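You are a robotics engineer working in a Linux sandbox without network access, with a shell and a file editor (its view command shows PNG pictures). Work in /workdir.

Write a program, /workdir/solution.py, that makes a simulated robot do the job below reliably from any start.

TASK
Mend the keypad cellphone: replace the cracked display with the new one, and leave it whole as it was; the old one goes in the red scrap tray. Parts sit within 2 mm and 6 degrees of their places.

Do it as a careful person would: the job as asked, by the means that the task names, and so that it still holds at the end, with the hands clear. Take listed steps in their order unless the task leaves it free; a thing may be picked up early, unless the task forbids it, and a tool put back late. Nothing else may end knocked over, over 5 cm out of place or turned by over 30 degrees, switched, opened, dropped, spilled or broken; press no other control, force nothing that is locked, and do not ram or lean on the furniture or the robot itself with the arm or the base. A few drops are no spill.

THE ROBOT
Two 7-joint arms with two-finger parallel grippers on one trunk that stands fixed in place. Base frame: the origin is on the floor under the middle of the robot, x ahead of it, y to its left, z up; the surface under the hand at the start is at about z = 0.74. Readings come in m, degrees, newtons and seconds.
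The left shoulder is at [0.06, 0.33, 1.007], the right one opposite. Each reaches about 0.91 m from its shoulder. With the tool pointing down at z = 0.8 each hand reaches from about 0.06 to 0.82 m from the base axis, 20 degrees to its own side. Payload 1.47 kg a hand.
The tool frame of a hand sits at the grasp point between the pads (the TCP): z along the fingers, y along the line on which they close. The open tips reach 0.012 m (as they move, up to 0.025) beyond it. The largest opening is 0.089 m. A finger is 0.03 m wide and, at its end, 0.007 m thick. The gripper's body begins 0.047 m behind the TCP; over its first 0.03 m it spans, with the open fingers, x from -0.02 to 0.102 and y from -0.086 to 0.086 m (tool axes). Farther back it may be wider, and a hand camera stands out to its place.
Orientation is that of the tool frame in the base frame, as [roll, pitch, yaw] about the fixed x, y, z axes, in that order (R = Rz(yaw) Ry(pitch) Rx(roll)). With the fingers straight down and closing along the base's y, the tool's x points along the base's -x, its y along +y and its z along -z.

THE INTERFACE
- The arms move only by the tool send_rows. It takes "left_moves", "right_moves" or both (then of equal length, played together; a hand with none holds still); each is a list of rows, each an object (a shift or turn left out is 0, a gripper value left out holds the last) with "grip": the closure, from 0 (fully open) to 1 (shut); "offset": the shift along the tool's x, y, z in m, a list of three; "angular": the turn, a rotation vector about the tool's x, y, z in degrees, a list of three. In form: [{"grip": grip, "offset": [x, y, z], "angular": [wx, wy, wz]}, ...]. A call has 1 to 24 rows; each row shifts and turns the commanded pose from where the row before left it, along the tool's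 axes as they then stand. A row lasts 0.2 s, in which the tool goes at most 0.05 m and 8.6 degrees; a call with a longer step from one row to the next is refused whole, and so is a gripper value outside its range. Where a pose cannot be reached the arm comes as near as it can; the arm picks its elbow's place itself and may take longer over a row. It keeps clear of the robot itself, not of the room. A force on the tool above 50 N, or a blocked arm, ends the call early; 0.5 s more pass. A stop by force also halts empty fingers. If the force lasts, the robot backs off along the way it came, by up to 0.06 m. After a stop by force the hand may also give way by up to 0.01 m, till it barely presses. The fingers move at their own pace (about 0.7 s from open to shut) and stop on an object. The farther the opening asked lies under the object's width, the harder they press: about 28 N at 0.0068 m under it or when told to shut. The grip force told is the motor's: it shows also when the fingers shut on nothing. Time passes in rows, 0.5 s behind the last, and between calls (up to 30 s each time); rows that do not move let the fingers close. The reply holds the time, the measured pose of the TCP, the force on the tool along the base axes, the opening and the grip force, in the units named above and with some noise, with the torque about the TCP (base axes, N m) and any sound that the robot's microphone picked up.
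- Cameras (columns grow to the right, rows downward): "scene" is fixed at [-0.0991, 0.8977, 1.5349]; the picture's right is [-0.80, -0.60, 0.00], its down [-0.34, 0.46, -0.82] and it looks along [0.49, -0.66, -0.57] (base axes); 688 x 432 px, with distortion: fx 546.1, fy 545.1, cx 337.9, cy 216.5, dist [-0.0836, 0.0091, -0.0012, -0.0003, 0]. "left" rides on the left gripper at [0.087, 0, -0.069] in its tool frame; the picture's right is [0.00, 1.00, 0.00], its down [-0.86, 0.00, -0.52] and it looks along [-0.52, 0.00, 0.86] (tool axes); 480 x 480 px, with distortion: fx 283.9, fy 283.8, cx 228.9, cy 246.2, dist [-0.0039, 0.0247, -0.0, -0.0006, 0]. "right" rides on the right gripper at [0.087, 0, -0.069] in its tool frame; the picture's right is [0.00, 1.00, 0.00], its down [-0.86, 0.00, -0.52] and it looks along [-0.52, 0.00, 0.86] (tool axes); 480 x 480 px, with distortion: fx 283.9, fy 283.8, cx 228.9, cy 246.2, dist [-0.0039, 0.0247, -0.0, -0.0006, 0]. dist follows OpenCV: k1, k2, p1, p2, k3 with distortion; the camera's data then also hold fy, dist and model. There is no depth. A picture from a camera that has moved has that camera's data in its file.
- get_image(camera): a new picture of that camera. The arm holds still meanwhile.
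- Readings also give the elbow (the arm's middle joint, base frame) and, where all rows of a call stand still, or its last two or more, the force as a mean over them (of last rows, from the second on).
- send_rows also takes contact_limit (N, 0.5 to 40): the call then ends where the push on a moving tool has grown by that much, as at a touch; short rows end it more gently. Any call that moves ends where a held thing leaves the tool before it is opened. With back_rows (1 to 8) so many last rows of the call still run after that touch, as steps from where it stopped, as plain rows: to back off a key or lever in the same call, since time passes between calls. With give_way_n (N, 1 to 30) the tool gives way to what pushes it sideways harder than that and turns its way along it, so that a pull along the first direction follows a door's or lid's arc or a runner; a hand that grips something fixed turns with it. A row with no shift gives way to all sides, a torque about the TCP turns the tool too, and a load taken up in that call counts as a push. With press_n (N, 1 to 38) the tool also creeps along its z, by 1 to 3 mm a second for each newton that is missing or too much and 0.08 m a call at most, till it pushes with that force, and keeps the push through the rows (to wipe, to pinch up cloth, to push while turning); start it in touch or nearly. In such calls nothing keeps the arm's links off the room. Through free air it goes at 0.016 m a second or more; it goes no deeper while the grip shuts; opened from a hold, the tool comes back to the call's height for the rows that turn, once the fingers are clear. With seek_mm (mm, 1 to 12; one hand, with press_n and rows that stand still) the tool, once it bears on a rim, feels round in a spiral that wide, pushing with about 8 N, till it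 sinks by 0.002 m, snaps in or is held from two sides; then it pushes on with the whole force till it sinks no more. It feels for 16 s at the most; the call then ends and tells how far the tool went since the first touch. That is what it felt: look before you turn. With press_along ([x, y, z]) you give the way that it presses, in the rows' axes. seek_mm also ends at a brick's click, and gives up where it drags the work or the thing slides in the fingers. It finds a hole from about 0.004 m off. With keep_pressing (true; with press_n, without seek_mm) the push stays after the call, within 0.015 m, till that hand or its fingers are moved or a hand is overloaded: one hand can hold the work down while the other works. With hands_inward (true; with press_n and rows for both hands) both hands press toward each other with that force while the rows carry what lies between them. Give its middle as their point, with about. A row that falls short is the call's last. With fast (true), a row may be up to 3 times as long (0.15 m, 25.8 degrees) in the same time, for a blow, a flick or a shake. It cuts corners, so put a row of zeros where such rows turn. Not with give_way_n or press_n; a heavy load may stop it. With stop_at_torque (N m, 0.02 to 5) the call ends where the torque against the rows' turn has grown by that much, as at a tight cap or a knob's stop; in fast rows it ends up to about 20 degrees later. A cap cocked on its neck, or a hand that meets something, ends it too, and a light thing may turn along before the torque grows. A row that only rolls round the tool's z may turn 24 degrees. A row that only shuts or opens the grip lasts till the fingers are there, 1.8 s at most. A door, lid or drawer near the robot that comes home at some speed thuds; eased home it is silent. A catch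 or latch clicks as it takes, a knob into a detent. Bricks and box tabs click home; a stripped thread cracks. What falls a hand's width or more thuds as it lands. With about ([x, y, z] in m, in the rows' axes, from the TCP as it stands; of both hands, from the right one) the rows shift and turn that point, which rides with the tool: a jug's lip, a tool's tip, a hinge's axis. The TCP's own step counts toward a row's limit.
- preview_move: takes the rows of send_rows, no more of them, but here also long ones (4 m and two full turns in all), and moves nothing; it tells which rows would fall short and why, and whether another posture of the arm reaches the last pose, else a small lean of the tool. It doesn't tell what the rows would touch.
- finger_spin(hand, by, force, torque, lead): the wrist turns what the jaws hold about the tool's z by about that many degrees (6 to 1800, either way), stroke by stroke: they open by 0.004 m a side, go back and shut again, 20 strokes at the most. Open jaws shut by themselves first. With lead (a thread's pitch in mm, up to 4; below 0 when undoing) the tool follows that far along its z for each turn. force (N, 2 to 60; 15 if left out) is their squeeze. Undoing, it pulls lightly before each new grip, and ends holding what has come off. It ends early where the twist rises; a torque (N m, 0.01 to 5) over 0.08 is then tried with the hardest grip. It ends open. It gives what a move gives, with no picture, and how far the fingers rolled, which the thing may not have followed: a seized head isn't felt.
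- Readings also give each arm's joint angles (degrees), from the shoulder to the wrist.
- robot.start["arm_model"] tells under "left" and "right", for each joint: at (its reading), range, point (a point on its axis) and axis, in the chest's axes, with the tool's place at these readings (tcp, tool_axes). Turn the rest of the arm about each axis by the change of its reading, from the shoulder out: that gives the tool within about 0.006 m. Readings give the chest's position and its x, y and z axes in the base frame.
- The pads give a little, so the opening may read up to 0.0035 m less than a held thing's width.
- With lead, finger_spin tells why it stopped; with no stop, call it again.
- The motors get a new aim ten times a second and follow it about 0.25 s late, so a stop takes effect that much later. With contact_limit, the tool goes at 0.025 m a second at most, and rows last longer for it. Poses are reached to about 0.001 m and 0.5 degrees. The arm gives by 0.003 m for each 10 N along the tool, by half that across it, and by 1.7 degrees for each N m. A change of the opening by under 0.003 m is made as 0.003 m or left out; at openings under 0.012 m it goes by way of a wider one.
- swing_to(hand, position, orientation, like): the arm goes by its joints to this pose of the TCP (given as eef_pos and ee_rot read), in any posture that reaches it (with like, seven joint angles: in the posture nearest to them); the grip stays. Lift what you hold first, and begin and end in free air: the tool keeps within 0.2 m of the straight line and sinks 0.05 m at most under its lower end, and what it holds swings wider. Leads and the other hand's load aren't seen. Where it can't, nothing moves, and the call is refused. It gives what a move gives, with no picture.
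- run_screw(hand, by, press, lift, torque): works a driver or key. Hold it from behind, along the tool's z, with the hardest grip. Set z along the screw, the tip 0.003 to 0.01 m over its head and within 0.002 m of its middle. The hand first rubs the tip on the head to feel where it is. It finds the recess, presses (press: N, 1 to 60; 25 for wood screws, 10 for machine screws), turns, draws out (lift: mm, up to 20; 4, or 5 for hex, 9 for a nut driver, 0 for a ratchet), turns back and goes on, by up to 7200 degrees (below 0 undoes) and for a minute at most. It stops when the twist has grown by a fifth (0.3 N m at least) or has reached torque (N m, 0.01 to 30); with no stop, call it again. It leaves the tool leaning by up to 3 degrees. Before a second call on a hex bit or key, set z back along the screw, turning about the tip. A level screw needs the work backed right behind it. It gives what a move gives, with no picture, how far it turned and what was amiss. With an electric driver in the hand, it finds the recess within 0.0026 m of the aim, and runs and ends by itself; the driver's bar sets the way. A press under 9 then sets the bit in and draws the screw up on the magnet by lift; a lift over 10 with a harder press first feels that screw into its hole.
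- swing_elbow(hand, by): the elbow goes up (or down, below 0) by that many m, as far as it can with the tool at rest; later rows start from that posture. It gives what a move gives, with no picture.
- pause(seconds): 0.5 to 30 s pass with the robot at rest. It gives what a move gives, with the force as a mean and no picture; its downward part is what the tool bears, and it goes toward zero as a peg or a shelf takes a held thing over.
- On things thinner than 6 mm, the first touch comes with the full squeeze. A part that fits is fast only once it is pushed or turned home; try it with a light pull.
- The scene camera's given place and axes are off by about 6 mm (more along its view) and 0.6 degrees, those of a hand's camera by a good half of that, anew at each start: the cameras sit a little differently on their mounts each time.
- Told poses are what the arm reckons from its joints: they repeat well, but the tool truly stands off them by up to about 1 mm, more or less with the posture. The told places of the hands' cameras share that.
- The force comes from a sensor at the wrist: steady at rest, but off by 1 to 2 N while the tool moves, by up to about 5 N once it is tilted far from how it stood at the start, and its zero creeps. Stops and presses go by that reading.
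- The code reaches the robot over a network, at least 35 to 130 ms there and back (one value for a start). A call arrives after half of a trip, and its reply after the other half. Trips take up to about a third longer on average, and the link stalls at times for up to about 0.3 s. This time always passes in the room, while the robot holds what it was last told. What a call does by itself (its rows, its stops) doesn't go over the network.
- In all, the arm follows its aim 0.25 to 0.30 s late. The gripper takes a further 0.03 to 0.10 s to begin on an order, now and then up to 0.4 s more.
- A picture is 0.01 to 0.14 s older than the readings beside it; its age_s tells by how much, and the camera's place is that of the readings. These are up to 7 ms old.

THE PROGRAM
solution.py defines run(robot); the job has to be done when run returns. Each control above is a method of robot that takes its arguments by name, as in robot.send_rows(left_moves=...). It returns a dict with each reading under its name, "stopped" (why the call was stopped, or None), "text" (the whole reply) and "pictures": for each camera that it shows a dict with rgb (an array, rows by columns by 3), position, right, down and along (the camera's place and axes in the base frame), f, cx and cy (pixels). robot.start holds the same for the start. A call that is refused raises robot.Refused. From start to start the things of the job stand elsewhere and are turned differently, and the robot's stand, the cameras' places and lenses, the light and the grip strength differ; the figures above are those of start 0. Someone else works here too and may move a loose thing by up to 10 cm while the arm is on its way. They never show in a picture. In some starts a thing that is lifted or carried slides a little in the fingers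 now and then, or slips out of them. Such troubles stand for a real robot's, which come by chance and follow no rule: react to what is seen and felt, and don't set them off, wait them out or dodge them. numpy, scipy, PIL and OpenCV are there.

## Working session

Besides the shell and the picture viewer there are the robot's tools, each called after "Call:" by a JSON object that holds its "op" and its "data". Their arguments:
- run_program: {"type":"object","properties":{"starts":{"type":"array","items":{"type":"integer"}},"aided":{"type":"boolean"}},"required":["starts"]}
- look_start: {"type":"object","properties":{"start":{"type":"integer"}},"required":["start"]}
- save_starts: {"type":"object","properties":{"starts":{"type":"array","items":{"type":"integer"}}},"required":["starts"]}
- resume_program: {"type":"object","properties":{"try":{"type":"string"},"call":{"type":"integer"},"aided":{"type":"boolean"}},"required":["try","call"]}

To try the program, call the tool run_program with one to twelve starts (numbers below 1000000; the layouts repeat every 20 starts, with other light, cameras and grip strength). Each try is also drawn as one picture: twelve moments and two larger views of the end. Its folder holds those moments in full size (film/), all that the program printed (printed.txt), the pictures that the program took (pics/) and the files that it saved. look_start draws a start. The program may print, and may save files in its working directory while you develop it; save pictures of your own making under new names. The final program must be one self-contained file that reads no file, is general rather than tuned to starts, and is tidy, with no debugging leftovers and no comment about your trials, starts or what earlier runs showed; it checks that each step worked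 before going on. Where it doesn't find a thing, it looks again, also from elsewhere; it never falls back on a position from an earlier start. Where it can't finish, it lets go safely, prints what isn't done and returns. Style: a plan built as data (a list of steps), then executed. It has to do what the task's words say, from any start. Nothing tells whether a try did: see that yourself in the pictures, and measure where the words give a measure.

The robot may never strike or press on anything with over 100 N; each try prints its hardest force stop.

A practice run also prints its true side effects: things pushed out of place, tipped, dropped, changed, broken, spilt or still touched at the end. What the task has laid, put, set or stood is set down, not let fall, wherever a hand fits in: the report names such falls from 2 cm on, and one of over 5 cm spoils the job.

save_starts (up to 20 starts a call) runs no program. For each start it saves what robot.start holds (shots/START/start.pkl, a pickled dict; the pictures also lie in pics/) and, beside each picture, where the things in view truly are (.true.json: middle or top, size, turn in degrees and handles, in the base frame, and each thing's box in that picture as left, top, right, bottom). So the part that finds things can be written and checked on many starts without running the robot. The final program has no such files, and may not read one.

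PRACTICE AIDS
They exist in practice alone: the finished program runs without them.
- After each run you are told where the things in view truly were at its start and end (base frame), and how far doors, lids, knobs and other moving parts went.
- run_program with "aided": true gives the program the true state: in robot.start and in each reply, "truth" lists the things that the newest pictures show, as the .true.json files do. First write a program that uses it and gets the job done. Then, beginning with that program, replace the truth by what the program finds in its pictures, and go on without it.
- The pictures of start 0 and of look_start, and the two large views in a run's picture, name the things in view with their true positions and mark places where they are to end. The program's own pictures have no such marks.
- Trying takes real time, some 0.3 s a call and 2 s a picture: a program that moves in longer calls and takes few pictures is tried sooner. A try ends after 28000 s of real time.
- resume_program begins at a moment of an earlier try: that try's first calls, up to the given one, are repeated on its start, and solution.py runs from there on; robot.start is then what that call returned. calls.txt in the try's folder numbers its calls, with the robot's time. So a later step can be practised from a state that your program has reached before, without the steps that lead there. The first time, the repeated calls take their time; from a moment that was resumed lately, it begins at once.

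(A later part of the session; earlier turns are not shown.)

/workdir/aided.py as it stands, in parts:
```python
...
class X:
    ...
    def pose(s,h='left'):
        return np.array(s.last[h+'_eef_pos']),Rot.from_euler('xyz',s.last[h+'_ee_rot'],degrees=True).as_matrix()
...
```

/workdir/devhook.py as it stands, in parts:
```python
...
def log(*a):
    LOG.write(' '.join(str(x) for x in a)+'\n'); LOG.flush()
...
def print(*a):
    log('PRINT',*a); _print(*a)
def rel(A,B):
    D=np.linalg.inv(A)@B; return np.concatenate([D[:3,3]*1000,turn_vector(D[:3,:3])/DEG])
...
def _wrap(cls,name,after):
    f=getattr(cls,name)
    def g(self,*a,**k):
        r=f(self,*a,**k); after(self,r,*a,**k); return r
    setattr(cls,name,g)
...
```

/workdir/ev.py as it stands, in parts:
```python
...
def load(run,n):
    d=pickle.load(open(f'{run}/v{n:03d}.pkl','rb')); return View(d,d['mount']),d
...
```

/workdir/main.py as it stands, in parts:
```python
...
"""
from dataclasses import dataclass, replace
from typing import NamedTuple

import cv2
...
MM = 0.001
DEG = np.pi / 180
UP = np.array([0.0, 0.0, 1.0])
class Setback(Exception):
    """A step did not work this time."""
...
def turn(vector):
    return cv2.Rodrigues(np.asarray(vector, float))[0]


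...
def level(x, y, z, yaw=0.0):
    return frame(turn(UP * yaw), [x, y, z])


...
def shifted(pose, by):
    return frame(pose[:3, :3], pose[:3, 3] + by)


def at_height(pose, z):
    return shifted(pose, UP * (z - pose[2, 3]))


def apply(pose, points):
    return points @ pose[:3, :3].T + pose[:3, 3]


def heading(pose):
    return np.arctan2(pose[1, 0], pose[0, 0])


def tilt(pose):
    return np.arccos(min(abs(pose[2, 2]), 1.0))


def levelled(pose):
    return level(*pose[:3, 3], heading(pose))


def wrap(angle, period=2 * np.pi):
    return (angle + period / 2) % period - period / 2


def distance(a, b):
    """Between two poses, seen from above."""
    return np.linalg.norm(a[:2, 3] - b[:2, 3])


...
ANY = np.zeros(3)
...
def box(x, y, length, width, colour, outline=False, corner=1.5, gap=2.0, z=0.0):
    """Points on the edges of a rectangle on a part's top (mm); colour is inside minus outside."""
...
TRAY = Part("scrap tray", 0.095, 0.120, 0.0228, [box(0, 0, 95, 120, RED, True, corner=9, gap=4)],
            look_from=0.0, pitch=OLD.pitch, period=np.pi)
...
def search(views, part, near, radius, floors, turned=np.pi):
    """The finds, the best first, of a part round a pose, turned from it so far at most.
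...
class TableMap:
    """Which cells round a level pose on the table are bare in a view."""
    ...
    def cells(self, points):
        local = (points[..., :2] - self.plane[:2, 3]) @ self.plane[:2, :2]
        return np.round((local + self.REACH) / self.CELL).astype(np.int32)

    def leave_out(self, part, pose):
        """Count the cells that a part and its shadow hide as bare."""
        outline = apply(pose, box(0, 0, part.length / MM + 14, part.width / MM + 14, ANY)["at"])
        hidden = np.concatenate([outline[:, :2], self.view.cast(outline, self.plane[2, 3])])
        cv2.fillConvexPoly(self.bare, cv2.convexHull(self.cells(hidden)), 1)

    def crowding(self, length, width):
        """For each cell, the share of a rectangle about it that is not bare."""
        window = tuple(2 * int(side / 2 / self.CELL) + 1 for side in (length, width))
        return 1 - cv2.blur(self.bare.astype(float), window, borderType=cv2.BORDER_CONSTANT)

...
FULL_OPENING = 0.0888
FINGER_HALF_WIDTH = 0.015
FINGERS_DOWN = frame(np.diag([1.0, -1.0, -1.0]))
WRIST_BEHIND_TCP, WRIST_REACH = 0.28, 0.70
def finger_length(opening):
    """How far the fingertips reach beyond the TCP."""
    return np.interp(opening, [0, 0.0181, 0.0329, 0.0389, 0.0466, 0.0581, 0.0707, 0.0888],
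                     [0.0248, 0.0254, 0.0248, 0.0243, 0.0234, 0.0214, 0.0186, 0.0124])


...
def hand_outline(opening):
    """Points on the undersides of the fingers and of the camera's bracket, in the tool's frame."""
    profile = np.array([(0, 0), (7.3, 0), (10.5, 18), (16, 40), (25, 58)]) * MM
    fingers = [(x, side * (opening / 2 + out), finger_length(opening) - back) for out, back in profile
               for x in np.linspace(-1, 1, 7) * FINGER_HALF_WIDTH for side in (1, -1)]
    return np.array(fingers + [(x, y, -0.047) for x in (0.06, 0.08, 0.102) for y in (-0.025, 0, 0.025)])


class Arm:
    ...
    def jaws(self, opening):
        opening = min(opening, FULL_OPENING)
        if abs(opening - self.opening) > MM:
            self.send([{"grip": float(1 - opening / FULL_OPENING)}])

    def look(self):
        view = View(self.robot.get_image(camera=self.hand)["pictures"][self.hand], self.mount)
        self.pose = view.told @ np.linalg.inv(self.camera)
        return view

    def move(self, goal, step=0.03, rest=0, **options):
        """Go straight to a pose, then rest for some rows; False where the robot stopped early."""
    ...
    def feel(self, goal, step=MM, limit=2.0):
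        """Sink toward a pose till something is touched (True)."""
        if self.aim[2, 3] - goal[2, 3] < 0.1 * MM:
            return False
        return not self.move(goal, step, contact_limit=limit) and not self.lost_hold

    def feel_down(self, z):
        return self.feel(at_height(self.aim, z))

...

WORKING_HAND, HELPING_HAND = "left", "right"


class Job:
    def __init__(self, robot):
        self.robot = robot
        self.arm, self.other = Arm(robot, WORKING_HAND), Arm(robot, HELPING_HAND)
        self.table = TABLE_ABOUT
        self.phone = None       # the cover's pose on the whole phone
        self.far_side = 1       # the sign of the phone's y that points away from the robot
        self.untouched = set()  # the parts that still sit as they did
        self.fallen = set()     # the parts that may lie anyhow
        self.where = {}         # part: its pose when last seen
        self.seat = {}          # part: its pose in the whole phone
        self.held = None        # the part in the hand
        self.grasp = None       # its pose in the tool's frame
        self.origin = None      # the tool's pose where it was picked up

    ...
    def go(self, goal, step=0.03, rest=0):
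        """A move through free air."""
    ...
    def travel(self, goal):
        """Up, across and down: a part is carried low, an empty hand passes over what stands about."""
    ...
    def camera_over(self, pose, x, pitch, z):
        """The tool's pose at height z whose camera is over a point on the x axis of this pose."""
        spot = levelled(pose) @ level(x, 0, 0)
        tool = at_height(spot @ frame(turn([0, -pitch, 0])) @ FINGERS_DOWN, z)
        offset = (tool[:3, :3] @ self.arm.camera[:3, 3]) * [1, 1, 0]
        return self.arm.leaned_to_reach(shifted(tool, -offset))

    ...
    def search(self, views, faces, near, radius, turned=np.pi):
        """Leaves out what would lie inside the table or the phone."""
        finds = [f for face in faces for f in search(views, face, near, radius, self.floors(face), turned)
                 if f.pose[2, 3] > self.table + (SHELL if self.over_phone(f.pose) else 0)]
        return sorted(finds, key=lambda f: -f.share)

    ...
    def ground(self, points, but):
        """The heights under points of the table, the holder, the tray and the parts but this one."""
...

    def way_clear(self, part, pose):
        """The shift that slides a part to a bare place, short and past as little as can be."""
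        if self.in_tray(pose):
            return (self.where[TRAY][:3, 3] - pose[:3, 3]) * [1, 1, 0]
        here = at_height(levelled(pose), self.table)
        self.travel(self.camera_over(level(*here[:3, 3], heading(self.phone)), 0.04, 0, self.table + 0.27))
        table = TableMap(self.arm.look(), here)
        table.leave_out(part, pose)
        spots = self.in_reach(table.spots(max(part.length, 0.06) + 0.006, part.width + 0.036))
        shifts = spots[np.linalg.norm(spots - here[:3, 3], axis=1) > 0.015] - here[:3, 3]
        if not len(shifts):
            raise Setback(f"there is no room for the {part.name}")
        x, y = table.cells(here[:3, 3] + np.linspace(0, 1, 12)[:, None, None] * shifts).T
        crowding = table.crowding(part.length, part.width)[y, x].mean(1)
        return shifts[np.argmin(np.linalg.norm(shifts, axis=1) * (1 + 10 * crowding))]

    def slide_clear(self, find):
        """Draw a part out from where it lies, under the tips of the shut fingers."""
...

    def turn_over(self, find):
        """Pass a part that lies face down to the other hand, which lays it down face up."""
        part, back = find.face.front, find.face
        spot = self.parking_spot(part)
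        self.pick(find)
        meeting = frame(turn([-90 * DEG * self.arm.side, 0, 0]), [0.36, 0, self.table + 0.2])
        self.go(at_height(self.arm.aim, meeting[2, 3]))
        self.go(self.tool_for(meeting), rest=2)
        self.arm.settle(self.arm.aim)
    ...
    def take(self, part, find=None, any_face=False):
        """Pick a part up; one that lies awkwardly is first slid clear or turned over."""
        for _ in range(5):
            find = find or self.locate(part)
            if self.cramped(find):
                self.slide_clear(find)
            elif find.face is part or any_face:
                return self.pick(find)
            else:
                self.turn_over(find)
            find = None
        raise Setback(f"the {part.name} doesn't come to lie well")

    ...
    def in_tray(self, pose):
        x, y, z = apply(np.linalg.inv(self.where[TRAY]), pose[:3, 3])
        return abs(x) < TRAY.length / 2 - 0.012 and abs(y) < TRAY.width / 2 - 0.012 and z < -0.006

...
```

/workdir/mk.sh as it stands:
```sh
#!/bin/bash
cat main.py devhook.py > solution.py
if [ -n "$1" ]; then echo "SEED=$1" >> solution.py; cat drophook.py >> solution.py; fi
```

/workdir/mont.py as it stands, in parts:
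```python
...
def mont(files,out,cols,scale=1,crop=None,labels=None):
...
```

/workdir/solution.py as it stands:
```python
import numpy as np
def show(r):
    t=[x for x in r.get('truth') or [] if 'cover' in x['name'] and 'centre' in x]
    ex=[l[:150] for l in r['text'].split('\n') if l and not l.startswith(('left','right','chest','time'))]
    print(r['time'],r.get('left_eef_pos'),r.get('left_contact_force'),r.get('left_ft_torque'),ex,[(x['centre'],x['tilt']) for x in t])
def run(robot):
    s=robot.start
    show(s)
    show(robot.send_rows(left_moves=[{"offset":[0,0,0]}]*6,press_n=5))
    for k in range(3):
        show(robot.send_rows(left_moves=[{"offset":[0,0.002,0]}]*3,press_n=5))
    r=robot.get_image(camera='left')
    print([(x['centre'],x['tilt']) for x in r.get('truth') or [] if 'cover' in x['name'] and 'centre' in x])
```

```bash
cd /workdir && for s in 0 3; do echo "== $s"; grep -E "DEVDROP|PRINT|slide|turn|x3|pick " runs/026_start$s/log.txt | cut -c1-130 | head -34; done
```

```text
== 0
   pick cover  [457.76  16.52 779.68] y-89.93 t0.0
DEVDROP cover f0.42 [  9. -35.  21.   4.] tilt 53
PRINT take off the cover: the cover slipped out of the fingers
   see v63 cover x3 [419.82   7.65 762.91] y-85.96 t54.5 1 q0.79 [0.79 0.79 0.79] 
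   see v63 cover back x3 None 0  [0.52 0.33 0.32] 
   see v69 cover x3 [419.89   7.68 762.86] y-86.09 t54.3 1 q0.74 [0.74 0.61 0.5 ] 
   see v69 cover back x3 None 0  [0.48 0.36 0.36] 
   slide from [  8.82 -37.92] by [  4.14 -61.86   0.  ]
   see v87 cover x3 [420.09   7.59 762.7 ] y-85.68 t54.0 1 q0.68 [0.68 0.51 0.44] 
   see v87 cover back x3 None 0  [0.31 0.25 0.19] 
   see v93 cover x3 [419.85   7.65 763.11] y-86.04 t54.4 1 q0.76 [0.76 0.76 0.57] 
   see v93 cover back x3 None 0  [0.5  0.31 0.25] 
   slide from [  8.85 -37.96] by [  4.19 -61.86   0.  ]
   see v111 cover x3 [419.95   7.6  763.49] y-85.78 t55.0 1 q0.66 [0.66 0.52 0.44] 
   see v111 cover back x3 None 0  [0.32 0.19 0.18] 
   see v117 cover x3 [419.99   7.53 763.09] y-85.85 t54.5 1 q0.72 [0.72 0.72 0.54] 
   see v117 cover back x3 None 0  [0.49 0.34 0.33] 
   slide from [  8.97 -37.83] by [  4.54 -63.84   0.  ]
   see v135 cover x3 [420.26   7.47 762.9 ] y-85.49 t54.8 1 q0.63 [0.63 0.63 0.63] 
   see v135 cover back x3 None 0  [0.32 0.19 0.18] 
   see v141 cover x3 [420.25   7.34 763.03] y-85.63 t54.7 1 q0.74 [0.74 0.74 0.58] 
   see v141 cover back x3 None 0  [0.5  0.44 0.4 ] 
   slide from [  9.16 -37.57] by [  4.78 -63.82   0.  ]
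   see v159 cover x3 [420.5    7.47 762.83] y-85.23 t55.0 1 q0.64 [0.64 0.64 0.64] 
   see v159 cover back x3 None 0  [0.31 0.18 0.17] 
   see v165 cover x3 [420.68   7.59 763.38] y-85.50 t55.2 1 q0.76 [0.76 0.76 0.76] 
   see v165 cover back x3 None 0  [0.37 0.29 0.23] 
   slide from [  8.91 -37.14] by [  4.77 -61.82   0.  ]
PRINT take off the cover: the cover doesn't come to lie well
   see v187 cover x3 [420.46   7.43 763.34] y-85.46 t55.5 1 q0.64 [0.64 0.5  0.44] 
   see v187 cover back x3 None 0  [0.33 0.22 0.22] 
   see v193 cover x3 [420.78   7.36 763.5 ] y-85.60 t55.5 1 q0.79 [0.79 0.79 0.79] 
   see v193 cover back x3 None 0  [0.36 0.33 0.21] 
   slide from [  9.14 -37.03] by [  4.81 -63.82   0.  ]
== 3
   pick cover  [408.95  17.52 779.4 ] y-89.85 t0.0
DEVDROP cover f0.16 [  5. -70.   5.  -3.] tilt 180
PRINT take off the cover: the cover slipped out of the fingers
   see v57 cover x3 None 0  [0.34 0.31 0.31] 
   see v57 cover back x3 [340.12  14.12 746.52] y-92.81 t0.0 1 q0.68 [0.68 0.68 0.61] 
   slide from [  3.   -68.93] by [  5.26 -14.29   0.  ]
   see v76 cover x3 None 0  [0.31 0.31 0.28] 
   see v76 cover back x3 [339.64  14.21 746.5 ] y-92.59 t0.0 1 q0.72 [0.72 0.71 0.69] 
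   slide from [  2.92 -69.41] by [  5.32 -14.27   0.  ]
   see v95 cover x3 None 0  [0.32 0.32 0.28] 
   see v95 cover back x3 [338.33  14.22 746.57] y-91.97 t0.0 1 q0.69 [0.69 0.69 0.65] 
   turn over
   pick cover back [338.33  14.22 746.57] y-91.97 t0.0
   turned
   see v147 cover x3 [ 289.52 -123.5   746.38] y-89.29 t0.0 1 q0.91 [0.91 0.91 0.91] 
   see v147 cover back x3 None 0  [0.49 0.47 0.46] 
   pick cover  [ 289.52 -123.5   746.38] y-89.29 t0.0
   pick retainer  [409.01  43.99 776.61] y-89.79 t0.0
DEVDROP retainer f0.24 [-13. -64.   3.  -0.] tilt 180
PRINT take off the retainer: the retainer slipped out of the fingers
   see v211 retainer x3 [345.4   30.81 740.7 ] y-90.26 t4.2 1 q0.77 [0.77 0.76 0.69] 
   see v211 retainer back x3 [345.52  30.58 743.56] y-90.07 t0.0 1 q0.90 [0.9  0.9  0.89] 
   slide from [-13.44 -63.48] by [ -6.06 -13.97   0.  ]
   see v230 retainer x3 [341.53  32.33 741.26] y-90.51 t5.9 1 q0.71 [0.71 0.66 0.65] 
   see v230 retainer back x3 [341.9   31.92 742.08] y-90.05 t2.1 1 q0.66 [0.66 0.65 0.65] 
   slide from [-15.2  -67.46] by [ -6.17 -13.93   0.  ]
   see v249 retainer x3 [336.51  35.22 743.54] y-89.57 t0.0 1 q0.71 [0.71 0.68 0.66] 
   see v249 retainer back x3 [336.68  35.67 743.64] y-89.72 t0.0 1 q0.84 [0.84 0.84 0.82] 
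   turn over
   pick retainer back [336.68  35.67 743.64] y-89.72 t0.0
   turned
   see v302 retainer x3 [256.42  -9.34 743.52] y-89.80 t0.0 1 q0.91 [0.91 0.91 0.9 ] 
   see v302 retainer back x3 [256.38  -9.35 743.51] y-89.65 t0.0 1 q0.66 [0.66 0.66 0.66] 
   pick retainer  [256.42  -9.34 743.52] y-89.80 t0.0
```

```bash
cd /workdir && cat > edit1.py <<'EOF'
import re
s=open('main.py').read()
a=s.index("    def way_clear(self, part, pose):")
b=s.index("    def turn_over(self, find):")
new='''    def pushes(self, part, pose):
        """The ways in which the shut fingers have room to push a part by one of its sides."""
        hand, along = hand_outline(0), np.linspace(0, 1, 5)[:, None, None]
        for side in box(0, 0, part.length / MM, part.width / MM, ANY, corner=9, gap=14):
            point, inward = apply(pose, side["at"]), pose[:3, :3] @ -side["out"] * [1, 1, 0]
            inward /= np.linalg.norm(inward)
            off = wrap(np.arctan2(inward[1], inward[0]) - heading(self.phone), np.pi / 2)
            for yaw in heading(self.phone) + off + np.array([0, -self.far_side * np.pi / 2]):
                tool = level(*point, yaw) @ FINGERS_DOWN
                half = abs(inward @ tool[:3, :2]) @ [FINGER_HALF_WIDTH, FINGER_THICKNESS]
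                start = shifted(tool, -inward * (half + 6 * MM))
                for angle, length in product((0, 20, -20, 40, -40), (0.025, 0.045, 0.065)):
                    shift = turn(UP * angle * DEG) @ inward * length
                    swept = (apply(start, hand) + along * (shift + 6 * MM * inward)).reshape(-1, 3)
                    lowest = shifted(start, UP * (self.ground(swept, part) - swept[:, 2]).max())
                    if lowest[2, 3] - finger_length(0) < point[2] - 2.5 * MM:
                        yield Push(point, lowest, 6 * MM * inward, shift)

    def best_push(self, part, pose):
        """The push that takes a part to the barest place and past the least, unless it was tried."""
        here = at_height(levelled(pose), self.table)
        self.travel(self.camera_over(level(*here[:3, 3], heading(self.phone)), 0.04, 0, self.table + 0.27))
        table = TableMap(self.arm.look(), here)
        table.leave_out(part, pose)
        under, about = (table.crowding(part.length + room, part.width + room) for room in (0, 0.04))

        def cost(push):
            way = here[:3, 3] + np.linspace(0, 1, 8)[:, None] * push.effect(part, pose)
            x, y = table.cells(way).T
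            tried = sum(distance(push.start, start) < 0.015 for start in self.pushed_from)
            return about[y[-1], x[-1]] + under[y, x].mean() + 0.5 * np.linalg.norm(push.shift) + 0.1 * tried

        push = min(self.pushes(part, pose), key=cost, default=None)
        if not push:
            raise Setback(f"the fingers have no room beside the {part.name}")
        self.pushed_from.append(push.start)
        return push

    def push_clear(self, find):
        """Push a part out from where the hand can't take it."""
        arm, part = self.arm, find.face.front
        push = self.best_push(part, find.pose)
        self.travel(at_height(push.start, self.table + 0.08))
        arm.jaws(0)
        self.fallen.add(part)
        arm.feel(shifted(push.start, UP * 0.012), 3 * MM, 3.0) or arm.feel_down(push.start[2, 3] - 2 * MM)
        self.go(at_height(arm.aim, arm.pose[2, 3] + 1.2 * MM))
        for by in (push.approach, push.shift):
            arm.move(shifted(arm.aim, by), 3 * MM, contact_limit=6.0)
        self.where[part] = shifted(levelled(find.pose), push.effect(part, find.pose))
        self.go(shifted(arm.aim, -0.5 * push.approach))
        self.go(at_height(arm.aim, self.table + 0.08), 0.01)

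'''
s=s[:a]+new+s[b:]
s=s.replace("self.slide_clear(find)","self.push_clear(find)").replace("is first slid clear","is first pushed clear")
s=s.replace("FINGER_HALF_WIDTH = 0.015\n","FINGER_HALF_WIDTH, FINGER_THICKNESS = 0.015, 0.0073\n")
s=s.replace("from dataclasses import dataclass, replace\n","from dataclasses import dataclass, replace\nfrom itertools import product\n")
s=s.replace('''WORKING_HAND, HELPING_HAND = "left", "right"

''','''WORKING_HAND, HELPING_HAND = "left", "right"


class Push(NamedTuple):
    point: np.ndarray           # on the part's side
    start: np.ndarray           # the tool's pose beside it
    approach: np.ndarray        # the tool's way from there to the part
    shift: np.ndarray           # and its way on with the part

    def effect(self, part, pose):
        """How far the part's middle follows; the rest of the shift goes into turning it."""
        lever, drag = (self.point - pose[:3, 3]) * [1, 1, 0], (0.4 * np.hypot(part.length, part.width)) ** 2
        return (drag * self.shift + lever * (lever @ self.shift)) / (drag + lever @ lever)

''')
s=s.replace('''        self.where = {}         # part: its pose when last seen
''','''        self.pushed_from = []   # the tool's poses at the start of each push
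        self.where = {}         # part: its pose when last seen
''')
s=s.replace("abs(x) < TRAY.length / 2 - 0.012 and abs(y) < TRAY.width / 2 - 0.012 and z < -0.006","abs(x) < TRAY.length / 2 - 0.008 and abs(y) < TRAY.width / 2 - 0.008 and z < -0.004")
open('main.py','w').write(s)
d=open('devhook.py').read()
d=re.sub(r"_wrap\(Job,'way_clear'.*\n","_wrap(Job,'best_push',lambda s,r,p,pose:log('   push',p.name,'at',rel(s.phone,levelled(pose))[[0,1,5]].round(),'tilt %.0f'%(tilt(pose)/DEG),'from',rel(s.phone,r.start@FINGERS_DOWN)[[0,1,5]].round(),'tip %.1f'%((r.start[2,3]-finger_length(0)-s.table)*1000),'by',(r.shift@s.phone[:3,:3]*1000)[:2].round()))\n",d)
open('devhook.py','w').write(d)
EOF
python3 edit1.py && ./mk.sh 1 && python3 -c "import ast;ast.parse(open('solution.py').read())" && grep -n "push" main.py | head -30
```

```text
640:        self.pushed_from = []   # the tool's poses at the start of each push
818:    def pushes(self, part, pose):
819:        """The ways in which the shut fingers have room to push a part by one of its sides."""
836:    def best_push(self, part, pose):
837:        """The push that takes a part to the barest place and past the least, unless it was tried."""
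844:        def cost(push):
845:            way = here[:3, 3] + np.linspace(0, 1, 8)[:, None] * push.effect(part, pose)
847:            tried = sum(distance(push.start, start) < 0.015 for start in self.pushed_from)
848:            return about[y[-1], x[-1]] + under[y, x].mean() + 0.5 * np.linalg.norm(push.shift) + 0.1 * tried
850:        push = min(self.pushes(part, pose), key=cost, default=None)
851:        if not push:
853:        self.pushed_from.append(push.start)
854:        return push
856:    def push_clear(self, find):
859:        push = self.best_push(part, find.pose)
860:        self.travel(at_height(push.start, self.table + 0.08))
863:        arm.feel(shifted(push.start, UP * 0.012), 3 * MM, 3.0) or arm.feel_down(push.start[2, 3] - 2 * MM)
865:        for by in (push.approach, push.shift):
867:        self.where[part] = shifted(levelled(find.pose), push.effect(part, find.pose))
868:        self.go(shifted(arm.aim, -0.5 * push.approach))
910:        """Pick a part up; one that lies awkwardly is first pushed clear or turned over."""
914:                self.push_clear(find)
945:                    self.push_clear(find)
```

```bash
cd /workdir && python3 - <<'EOF'
s=open('main.py').read()
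s=s.replace('''        arm.feel(shifted(push.start, UP * 0.012), 3 * MM, 3.0) or arm.feel_down(push.start[2, 3] - 2 * MM)
''','''        if not arm.feel(shifted(push.start, UP * 0.012), 3 * MM, 3.0):
            arm.feel(push.start)
''')
open('main.py','w').write(s)
EOF
./mk.sh 1
```

```text
(no output)
```

Call:
{"op": "run_program", "data": {"starts": [0,3,7], "aided": true}}

```text
start 0: the program ran to its end; ended at 1480 s after 880 calls; force stops 0; side effects: none; picture: runs/029_start0/film.png
truly, at the start (base frame, m): new display middle [0.343, 0.19, 0.755], turned -85.0 degrees; steel display retainer middle [0.458, 0.043, 0.775], turned -90.0 degrees; blue keypad cover middle [0.458, 0.017, 0.777], turned -90.0 degrees; cracked display middle [0.458, 0.043, 0.775], turned -90.0 degrees; red scrap tray top [0.463, -0.151, 0.744], turned -90.0 degrees; red scrap tray middle [0.463, -0.151, 0.752], turned -90.0 degrees; small parts board middle [0.415, 0.196, 0.746], turned -85.0 degrees; screen spray bottle middle [0.473, 0.33, 0.797], turned -90.0 degrees; teal spray cap middle [0.328, 0.332, 0.758], turned 90.0 degrees; black spray nozzle middle [0.393, 0.335, 0.748], turned 90.0 degrees; keypad cellphone leaflet middle [0.696, 0.097, 0.873], turned -89.0 degrees
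truly, at the end (base frame, m): new display middle [0.404, 0.093, 0.742], turned -100.0 degrees; steel display retainer middle [0.338, -0.108, 0.742], turned -90.0 degrees; blue keypad cover middle [0.315, -0.002, 0.744], turned -90.0 degrees; cracked display middle [0.464, -0.151, 0.746], turned -90.0 degrees; red scrap tray top [0.463, -0.151, 0.744], turned -90.0 degrees; small parts board middle [0.415, 0.196, 0.746], turned -85.0 degrees; teal spray cap middle [0.328, 0.332, 0.758], turned 90.0 degrees; black spray nozzle middle [0.393, 0.335, 0.748], turned 90.0 degrees; red scrap tray middle [0.463, -0.151, 0.752], turned -90.0 degrees; screen spray bottle middle [0.473, 0.33, 0.797], turned -90.0 degrees; keypad cellphone leaflet middle [0.696, 0.097, 0.873], turned -89.0 degrees
take off the cover: the cover slipped out of the fingers
lay in the new display: the new display slipped out of the fingers
lay in the new display: the hand didn't get where it should (None)
lay in the new display: the hand didn't get where it should (None)
lay in the new display: the new display doesn't come to lie well
lay in the new display: the hand didn't get where it should (None)
lay in the new display: the new display doesn't come to lie well
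lay in the new display: the new display doesn't come to lie well
Not done: lay in the new display; snap on the retainer; snap on the cover; take the hand away

start 3: the program ran to its end; ended at 1793 s after 1007 calls; force stops 0; side effects: none; picture: runs/029_start3/film.png
truly, at the start (base frame, m): new display middle [0.354, 0.187, 0.755], turned -93.0 degrees; steel display retainer middle [0.408, 0.043, 0.775], turned -90.0 degrees; blue keypad cover middle [0.408, 0.017, 0.777], turned -90.0 degrees; cracked display middle [0.408, 0.043, 0.775], turned -90.0 degrees; red scrap tray top [0.413, -0.151, 0.744], turned -90.0 degrees; screen spray bottle middle [0.423, 0.33, 0.797], turned -90.0 degrees; small parts board middle [0.425, 0.183, 0.746], turned -93.0 degrees; red scrap tray middle [0.413, -0.151, 0.752], turned -90.0 degrees; black spray nozzle middle [0.343, 0.335, 0.748], turned 90.0 degrees; teal spray cap middle [0.278, 0.332, 0.758], turned 90.0 degrees; keypad cellphone leaflet middle [0.664, 0.081, 0.873], turned -92.0 degrees
truly, at the end (base frame, m): new display middle [0.354, 0.187, 0.755], turned -93.0 degrees; steel display retainer middle [0.269, -0.002, 0.742], turned -90.0 degrees; blue keypad cover middle [0.25, -0.106, 0.744], turned -90.0 degrees; cracked display middle [0.474, -0.087, 0.742], turned -177.0 degrees; red scrap tray top [0.412, -0.155, 0.744], turned -90.0 degrees; red scrap tray middle [0.412, -0.155, 0.752], turned -90.0 degrees; keypad cellphone leaflet middle [0.664, 0.081, 0.873], turned -92.0 degrees; small parts board middle [0.425, 0.183, 0.746], turned -93.0 degrees
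take off the cover: the cover slipped out of the fingers
take off the retainer: the retainer slipped out of the fingers
take off the retainer: the retainer doesn't come to lie well
take off the retainer: the hand didn't get where it should (None)
put the cracked display in the scrap tray: the cracked display slipped out of the fingers
put the cracked display in the scrap tray: the hand didn't get where it should (None)
put the cracked display in the scrap tray: the hand didn't get where it should (None)
put the cracked display in the scrap tray: the cracked display doesn't come to lie well
put the cracked display in the scrap tray: the hand didn't get where it should (None)
put the cracked display in the scrap tray: the hand didn't get where it should (None)
put the cracked display in the scrap tray: the hand didn't get where it should (None)
Not done: put the cracked display in the scrap tray; lay in the new display; snap on the retainer; snap on the cover; take the hand away

start 7: the program ran to its end; ended at 1595 s after 758 calls; force stops 0; side effects: none; picture: runs/029_start7/film.png
truly, at the start (base frame, m): new display middle [0.392, 0.274, 0.755], turned -97.0 degrees; steel display retainer middle [0.458, 0.093, 0.775], turned -90.0 degrees; blue keypad cover middle [0.458, 0.067, 0.777], turned -90.0 degrees; cracked display middle [0.458, 0.093, 0.775], turned -90.0 degrees; red scrap tray top [0.463, -0.101, 0.744], turned -90.0 degrees; red scrap tray middle [0.463, -0.101, 0.752], turned -90.0 degrees; screen spray bottle middle [0.473, 0.38, 0.797], turned -90.0 degrees; teal spray cap middle [0.328, 0.382, 0.758], turned 90.0 degrees; black spray nozzle middle [0.393, 0.385, 0.748], turned 90.0 degrees; small parts board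 middle [0.463, 0.266, 0.746], turned -97.0 degrees; keypad cellphone leaflet middle [0.708, 0.115, 0.873], turned -88.0 degrees
truly, at the end (base frame, m): new display middle [0.392, 0.274, 0.755], turned -97.0 degrees; steel display retainer middle [0.423, 0.086, 0.758], turned -89.0 degrees; blue keypad cover middle [0.382, 0.099, 0.744], turned -102.0 degrees; cracked display middle [0.458, 0.093, 0.775], turned -90.0 degrees; small parts board middle [0.463, 0.266, 0.746], turned -97.0 degrees; red scrap tray middle [0.463, -0.101, 0.752], turned -90.0 degrees; keypad cellphone leaflet middle [0.708, 0.115, 0.873], turned -88.0 degrees; screen spray bottle middle [0.473, 0.38, 0.797], turned -90.0 degrees
take off the cover: the cover slipped out of the fingers
take off the cover: the cover doesn't come to lie well
take off the cover: the hand didn't get where it should (None)
take off the cover: the cover doesn't come to lie well
take off the retainer: the retainer slipped out of the fingers
take off the retainer: the retainer isn't to be seen
take off the retainer: the retainer isn't to be seen
take off the retainer: the retainer isn't to be seen
take off the retainer: the retainer isn't to be seen
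take off the retainer: the retainer isn't to be seen
take off the retainer: the retainer isn't to be seen
Not done: take off the retainer; put the cracked display in the scrap tray; lay in the new display; snap on the retainer; snap on the cover; take the hand away
```

```bash
cd /workdir && for s in 0 7; do echo "== $s"; grep -E "DEVDROP|PRINT|push|turn|pick |feel True|stopped" runs/029_start$s/log.txt | cut -c1-150 | head -48; done
```

```text
== 0
   feel True z 804.3 to 790.3 [-0.1 -0.2  0.2]
   pick cover  [458.07  16.56 779.43] y-89.98 t0.0
DEVDROP cover f0.42 [  3. -50.  10.   3.] tilt 11
PRINT take off the cover: the cover slipped out of the fingers
   push cover at [  4. -51.   3.] tilt 12 from [ 80. -33.   3.] tip 8.0 by [-33. -30.]
   push cover at [-24. -59.   0.] tilt 0 from [ 53. -44.   0.] tip 0.0 by [-19. -16.]
   push cover at [-43. -63.  -0.] tilt 0 from [-120.  -49.   -0.] tip 0.0 by [ 19. -16.]
   feel True z 769.4 to 764.3 [-0.2  0.4  2.3]
   push cover at [-27. -68.   0.] tilt 0 from [-104.  -54.    0.] tip 0.0 by [ 19. -16.]
   pick cover  [385.19  24.02 746.4 ] y-88.64 t0.0
   feel True z 764.7 to 756.7 [ 0.3 -0.6 -0.1]
   pick retainer  [458.23  43.06 776.57] y-89.95 t0.0
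   feel True z 764.7 to 756.6 [ 0.4 -0.3  0. ]
   pick cracked display  [458.24  43.   776.06] y-89.99 t0.0
   feel True z 771.7 to 763.3 [ 0.5 -0.3  0.3]
   pick new display  [343.33 189.38 756.07] y-85.11 t0.0
DEVDROP new display f0.87 [-56. -33.  11.   2.] tilt 0
PRINT lay in the new display: the new display slipped out of the fingers
   push new display at [-55. -33.   2.] tilt 0 from [-14. -39.   2.] tip 8.0 by [-19. -17.]
   push new display at [-57. -33.   1.] tilt 1 from [-16. -40.   1.] tip 8.0 by [-19. -16.]
   push new display at [-57. -33.   1.] tilt 1 from [-98. -26.   1.] tip 8.0 by [ 19. -16.]
   push new display at [-57. -33.   1.] tilt 1 from [-90. -41. -89.] tip 8.0 by [ 19. -16.]
   push new display at [-57. -33.   1.] tilt 0 from [-15. -40.   1.] tip 8.0 by [-19. -16.]
PRINT lay in the new display: the hand didn't get where it should (None)
   push new display at [-57. -33.   1.] tilt 1 from [-98. -26.   1.] tip 8.0 by [ 19. -16.]
   push new display at [-57. -33.   1.] tilt 1 from [-90. -41. -89.] tip 8.0 by [ 19. -16.]
   push new display at [-56. -33.   1.] tilt 0 from [-67. -63.   1.] tip 8.0 by [-16.  19.]
   push new display at [-57. -33.   1.] tilt 2 from [-15. -40.   1.] tip 8.0 by [-19. -16.]
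   push new display at [-57. -33.   1.] tilt 1 from [-98. -26.   1.] tip 8.0 by [ 19. -16.]
PRINT lay in the new display: the hand didn't get where it should (None)
   push new display at [-57. -33.   1.] tilt 0 from [-90. -41. -89.] tip 8.0 by [ 19. -16.]
   push new display at [-52. -40.  -0.] tilt 24 from [-41. -68.  -0.] tip 0.0 by [16. 19.]
   push new display at [-50. -39.  -0.] tilt 25 from [-83. -32. -90.] tip 8.0 by [ 50. -42.]
   push new display at [-46. -46.   0.] tilt 17 from [ -5. -53.   0.] tip 0.0 by [-19. -16.]
   push new display at [-46. -46.   0.] tilt 17 from [-79. -53. -90.] tip 0.0 by [ 19. -16.]
PRINT lay in the new display: the new display doesn't come to lie well
   push new display at [-39. -48.  -0.] tilt 16 from [  2. -48.  -0.] tip 0.0 by [-34. -29.]
   push new display at [-39. -48.  -0.] tilt 16 from [-72. -41. -90.] tip 8.0 by [ 34. -29.]
PRINT lay in the new display: the hand didn't get where it should (None)
   push new display at [-39. -48.  -0.] tilt 16 from [  2. -48.  -0.] tip 0.0 by [-35. -29.]
   push new display at [-70. -54. -10.] tilt 0 from [-110.  -40.  -10.] tip 0.0 by [ 16. -19.]
   feel True z 769.3 to 764.3 [ 0.2 -0.7 -0.1]
   push new display at [-70. -54. -10.] tilt 0 from [-104.  -56. -100.] tip 0.0 by [ 42. -49.]
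   push new display at [-45. -62.  -4.] tilt 0 from [ -4. -72.  -4.] tip 0.0 by [-37. -26.]
   push new display at [-62. -60. -19.] tilt 0 from [-20. -66. -19.] tip 0.0 by [-23.  -9.]
PRINT lay in the new display: the new display doesn't come to lie well
   push new display at [-79. -55. -19.] tilt 0 from [-115.  -34.  -19.] tip 0.0 by [ 13. -21.]
   feel True z 769.3 to 764.3 [ 0.2 -0.4  0.7]
== 7
   feel True z 804.2 to 789.2 [-0.2  0.2  0.3]
   pick cover  [458.19  67.42 779.36] y-89.82 t0.0
DEVDROP cover f0.22 [  3. -42.  21.   3.] tilt 47
PRINT take off the cover: the cover slipped out of the fingers
   push cover at [  3. -44.   3.] tilt 48 from [  9. -15.   3.] tip 33.0 by [  3. -65.]
   feel True z 802.0 to 797.2 [-0.2  0.   0. ]
   push cover at [  4. -44.   3.] tilt 48 from [ -5.  -8. -87.] tip 33.0 by [-13. -43.]
   feel True z 802.0 to 797.2 [-0.4  0.4  0.2]
   push cover at [  3. -44.   3.] tilt 48 from [ 22.  -6. -87.] tip 33.0 by [-13. -43.]
   feel True z 799.8 to 797.2 [-0.5  0.3  0. ]
   push cover at [  1. -50.  -4.] tilt 12 from [-75. -31.  -4.] tip 8.0 by [ 18. -17.]
   push cover at [ 16. -55.  -2.] tilt 10 from [-60. -38.  -2.] tip 8.0 by [ 18. -17.]
PRINT take off the cover: the cover doesn't come to lie well
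   push cover at [ 16. -55.  -2.] tilt 10 from [ 94. -44.  -2.] tip 0.0 by [-51. -40.]
   push cover at [  3. -59.   0.] tilt 0 from [ 80. -54.   0.] tip 0.0 by [-50. -42.]
   push cover at [  3. -59.   0.] tilt 0 from [ 80. -73.   0.] tip 0.0 by [-50. -42.]
   push cover at [  3. -59.   0.] tilt 0 from [-74. -54.   0.] tip 0.0 by [ 19. -16.]
PRINT take off the cover: the hand didn't get where it should (None)
   push cover at [  3. -59.   0.] tilt 0 from [-74. -73.   0.] tip 0.0 by [ 19. -16.]
   feel True z 764.4 to 764.2 [0.  0.1 0.6]
   push cover at [ 21. -62.   4.] tilt 0 from [ 98. -61.   4.] tip 0.0 by [-46. -45.]
   push cover at [-11. -67.  -5.] tilt 0 from [ 60. -58. -95.] tip 0.0 by [-37. -26.]
   push cover at [-15. -67.  -5.] tilt 0 from [ 61. -79.  -5.] tip 0.0 by [-53. -37.]
   push cover at [-49. -67. -13.] tilt 0 from [-120.  -35.  -13.] tip 0.0 by [ 15. -20.]
PRINT take off the cover: the cover doesn't come to lie well
   pick retainer  [458.15  93.9  776.51] y-89.83 t0.0
DEVDROP retainer f0.16 [-19. -35.  19.   1.] tilt 61
PRINT take off the retainer: the retainer slipped out of the fingers
PRINT take off the retainer: the retainer isn't to be seen
PRINT take off the retainer: the retainer isn't to be seen
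PRINT take off the retainer: the retainer isn't to be seen
PRINT take off the retainer: the retainer isn't to be seen
PRINT take off the retainer: the retainer isn't to be seen
PRINT take off the retainer: the retainer isn't to be seen
PRINT Not done: take off the retainer; put the cracked display in the scrap tray; lay in the new display; snap on the retainer; snap on the cover; tak
```

```bash
cd /workdir && for d in runs/0[01]* runs/02[0-3]*; do if [ -f $d/log.txt ] && grep -q "slipped out" $d/log.txt; then echo "== $d"; grep -E "^   phone" $d/log.txt | tail -1 | cut -c1-60; grep -B4 -A9 -m1 "slipped out" $d/log.txt | grep -vE "feel|gripped" | cut -c1-170; fi; done
```

```text
== runs/021_start4
   phone [508.7   17.5  779.56] y-90.14 t0.0 mount [ 2.65  0
    [45] t68.5 ['heard: pop'] w 0.0469 F [ 0.  -0.1  0.3]
    [47] t71.0 ['stopped in row 7 (left hand): the held thing left the tool; the commanded pose is now the measured one'] w 0.0388 F [0.3 0.  0.2]
PRINT take off the cover: the cover slipped out of the fingers
STEP take off the cover call 48 t 72.0 cpu 9
   spot [ 154. -126.]
   see v58 cover [424.45   1.77 746.55] y-94.25 t0.0 1 [1.   0.88 0.75 0.62] 
   see v61 cover [424.43   2.08 746.51] y-94.33 t0.0 1 [1.   0.88 0.85 0.73] 
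STEP take off the retainer call 61 t 86.0 cpu 10
   spot [ 120. -122.]
   see v69 retainer [508.39  43.8  776.72] y-90.08 t0.0 1 [0.87 0.81 0.59 0.57] seat [-0.3  -0.38 -0.05  0.07]
   two-view retainer [508.58  43.88 777.03] y-90.10 t0.0 q [0.84 0.84] d [-0.08  0.19  0.31] second q 0.92
== runs/023_start17
   phone [407.04  16.61 778.96] y-89.85 t0.0 mount [ 3.2  -1
   two-view retainer [ 289.6  -110.64  743.16] y-89.55 t0.0 q [0.89] d [-0.07 -0.16  0.06] second q 0.85
    [177] t232.8 ['stopped in row 5 (left hand): the held thing left the tool; the commanded pose is now the measured one'] w 0.03 F [0.2 0.  0.1]
PRINT snap on the retainer: the retainer slipped out of the fingers
STEP snap on the retainer call 178 t 233.8 cpu 16
   see v182 retainer None 0 [0.4  0.38 0.3  0.27] 
   see v182 retainer [407.94  44.75 776.17] y-90.09 t0.0 2 [0.81 0.78 0.71 0.68] seat [-1.57  0.44 -0.11 -0.35]
   see v186 retainer None 0 [0.65 0.55 0.5  0.48] 
   see v186 retainer None 0 [0.65 0.55 0.54 0.54] 
   see v190 retainer [416.02  70.01 743.18] y-89.79 t0.0 3 [0.85 0.81 0.8  0.79] 
   see v194 retainer None 0 [0.61 0.58 0.57 0.55] 
   see v194 retainer [408.92  43.44 773.45] y-89.49 t0.5 1 [0.66 0.61 0.57 0.55] seat [-0.26  1.41 -2.83  0.24]
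   see v198 retainer None 0 [0.7  0.48 0.48 0.45] 
```

```bash
cd /workdir && cat mont.py && python3 - <<'EOF'
import glob,re,pickle,cv2,numpy as np
from mont import mont
ims=[];lab=[]
for s in range(20):
    ds=sorted(glob.glob(f'runs/02[0-3]_start{s}'))
    d=ds[-1]; L=open(d+'/log.txt').read()
    ph=re.findall(r'phone \[(.*?)\] y(\S+)',L)[-1]
    n=int(re.search(r'STEP take off the cover call (\d+)',L).group(1))
    vs=sorted(int(f[-7:-4]) for f in glob.glob(d+'/v*.pkl'))
    v=[x for x in vs if x>n][0]
    print(s,ph,re.findall(r'spot \[(.*?)\]',L))
    ims.append(pickle.load(open(f'{d}/v{v:03d}.pkl','rb'))['rgb'][:,:,::-1]); lab.append(s)
mont(ims,'my/m.png',5,0.75,None,labels=lab)
EOF
```

```text
import sys,cv2,numpy as np
def mont(files,out,cols,scale=1,crop=None,labels=None):
    ims=[]
    for i,f in enumerate(files):
        im=cv2.imread(f) if isinstance(f,str) else f
        if crop: im=im[crop[1]:crop[3],crop[0]:crop[2]]
        if scale!=1: im=cv2.resize(im,None,fx=scale,fy=scale,interpolation=cv2.INTER_CUBIC if scale>1 else cv2.INTER_AREA)
        im=im.copy()
        cv2.putText(im,str(labels[i]) if labels else str(i),(5,18),0,0.6,(0,255,255),2)
        ims.append(im)
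    H=max(i.shape[0] for i in ims);W=max(i.shape[1] for i in ims)
    ims=[np.pad(i,((0,H-i.shape[0]),(0,W-i.shape[1]),(0,0))) for i in ims]
    while len(ims)%cols: ims.append(np.zeros_like(ims[0]))
    cv2.imwrite(out,np.vstack([np.hstack(ims[i:i+cols]) for i in range(0,len(ims),cols)]))
0 ('457.77  16.55 779.56', '-90.04') ['  20. -104.', ' 126. -120.']
1 ('558.21 -32.98 779.66', '-90.03') ['  20. -104.', ' -84. -100.']
2 ('582.33 -65.2  779.36', '-135.08') ['  20. -102.', ' 124. -120.']
3 ('408.97  17.31 779.56', '-89.64') ['  20. -102.', ' 126. -118.']
4 ('508.7   17.5  779.56', '-90.14') ['  20. -104.', ' 154. -126.', ' 120. -122.']
5 ('407.57  17.4  778.86', '-90.00') ['  20. -102.', ' 124. -118.']
6 ('408.15 -33.31 780.26', '-90.04') ['  20. -102.', ' 124. -120.']
7 ('458.13  67.15 779.56', '-89.95') ['  20. -102.', ' 124. -118.']
8 ('457.32 -33.58 779.06', '-90.42') ['  20. -104.', ' 124. -120.']
9 ('407.5  -83.34 779.16', '-90.25') ['  20. -102.', ' 124. -118.']
10 ('407.62  16.86 779.46', '-89.79') ['  20. -102.', ' 124. -118.']
11 ('408.12  16.2  779.86', '-90.09') ['  20. -102.', ' 124. -118.']
12 ('407.97 -83.22 779.46', '-89.96') [' 126. -104.', '136. -18.']
13 ('408.59  16.14 780.06', '-90.30') ['  20. -102.', ' 124. -118.', ' 124. -118.']
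14 ('408.45  66.22 780.16', '-89.87') ['  20. -104.', ' 126. -122.']
15 ('407.19  16.41 779.26', '-89.79') ['  20. -102.', ' 124. -118.']
16 ('458.15  66.91 779.76', '-90.00') ['  20. -106.', ' 124. -120.']
17 ('407.04  16.61 778.96', '-89.85') ['  20. -110.', ' 126. -118.']
18 ('457.9  -33.15 779.56', '-90.16') ['  20. -104.', ' 124. -118.', ' 124. -120.']
19 ('458.42 -33.33 779.66', '-90.49') ['  20. -102.', ' 124. -120.']
```

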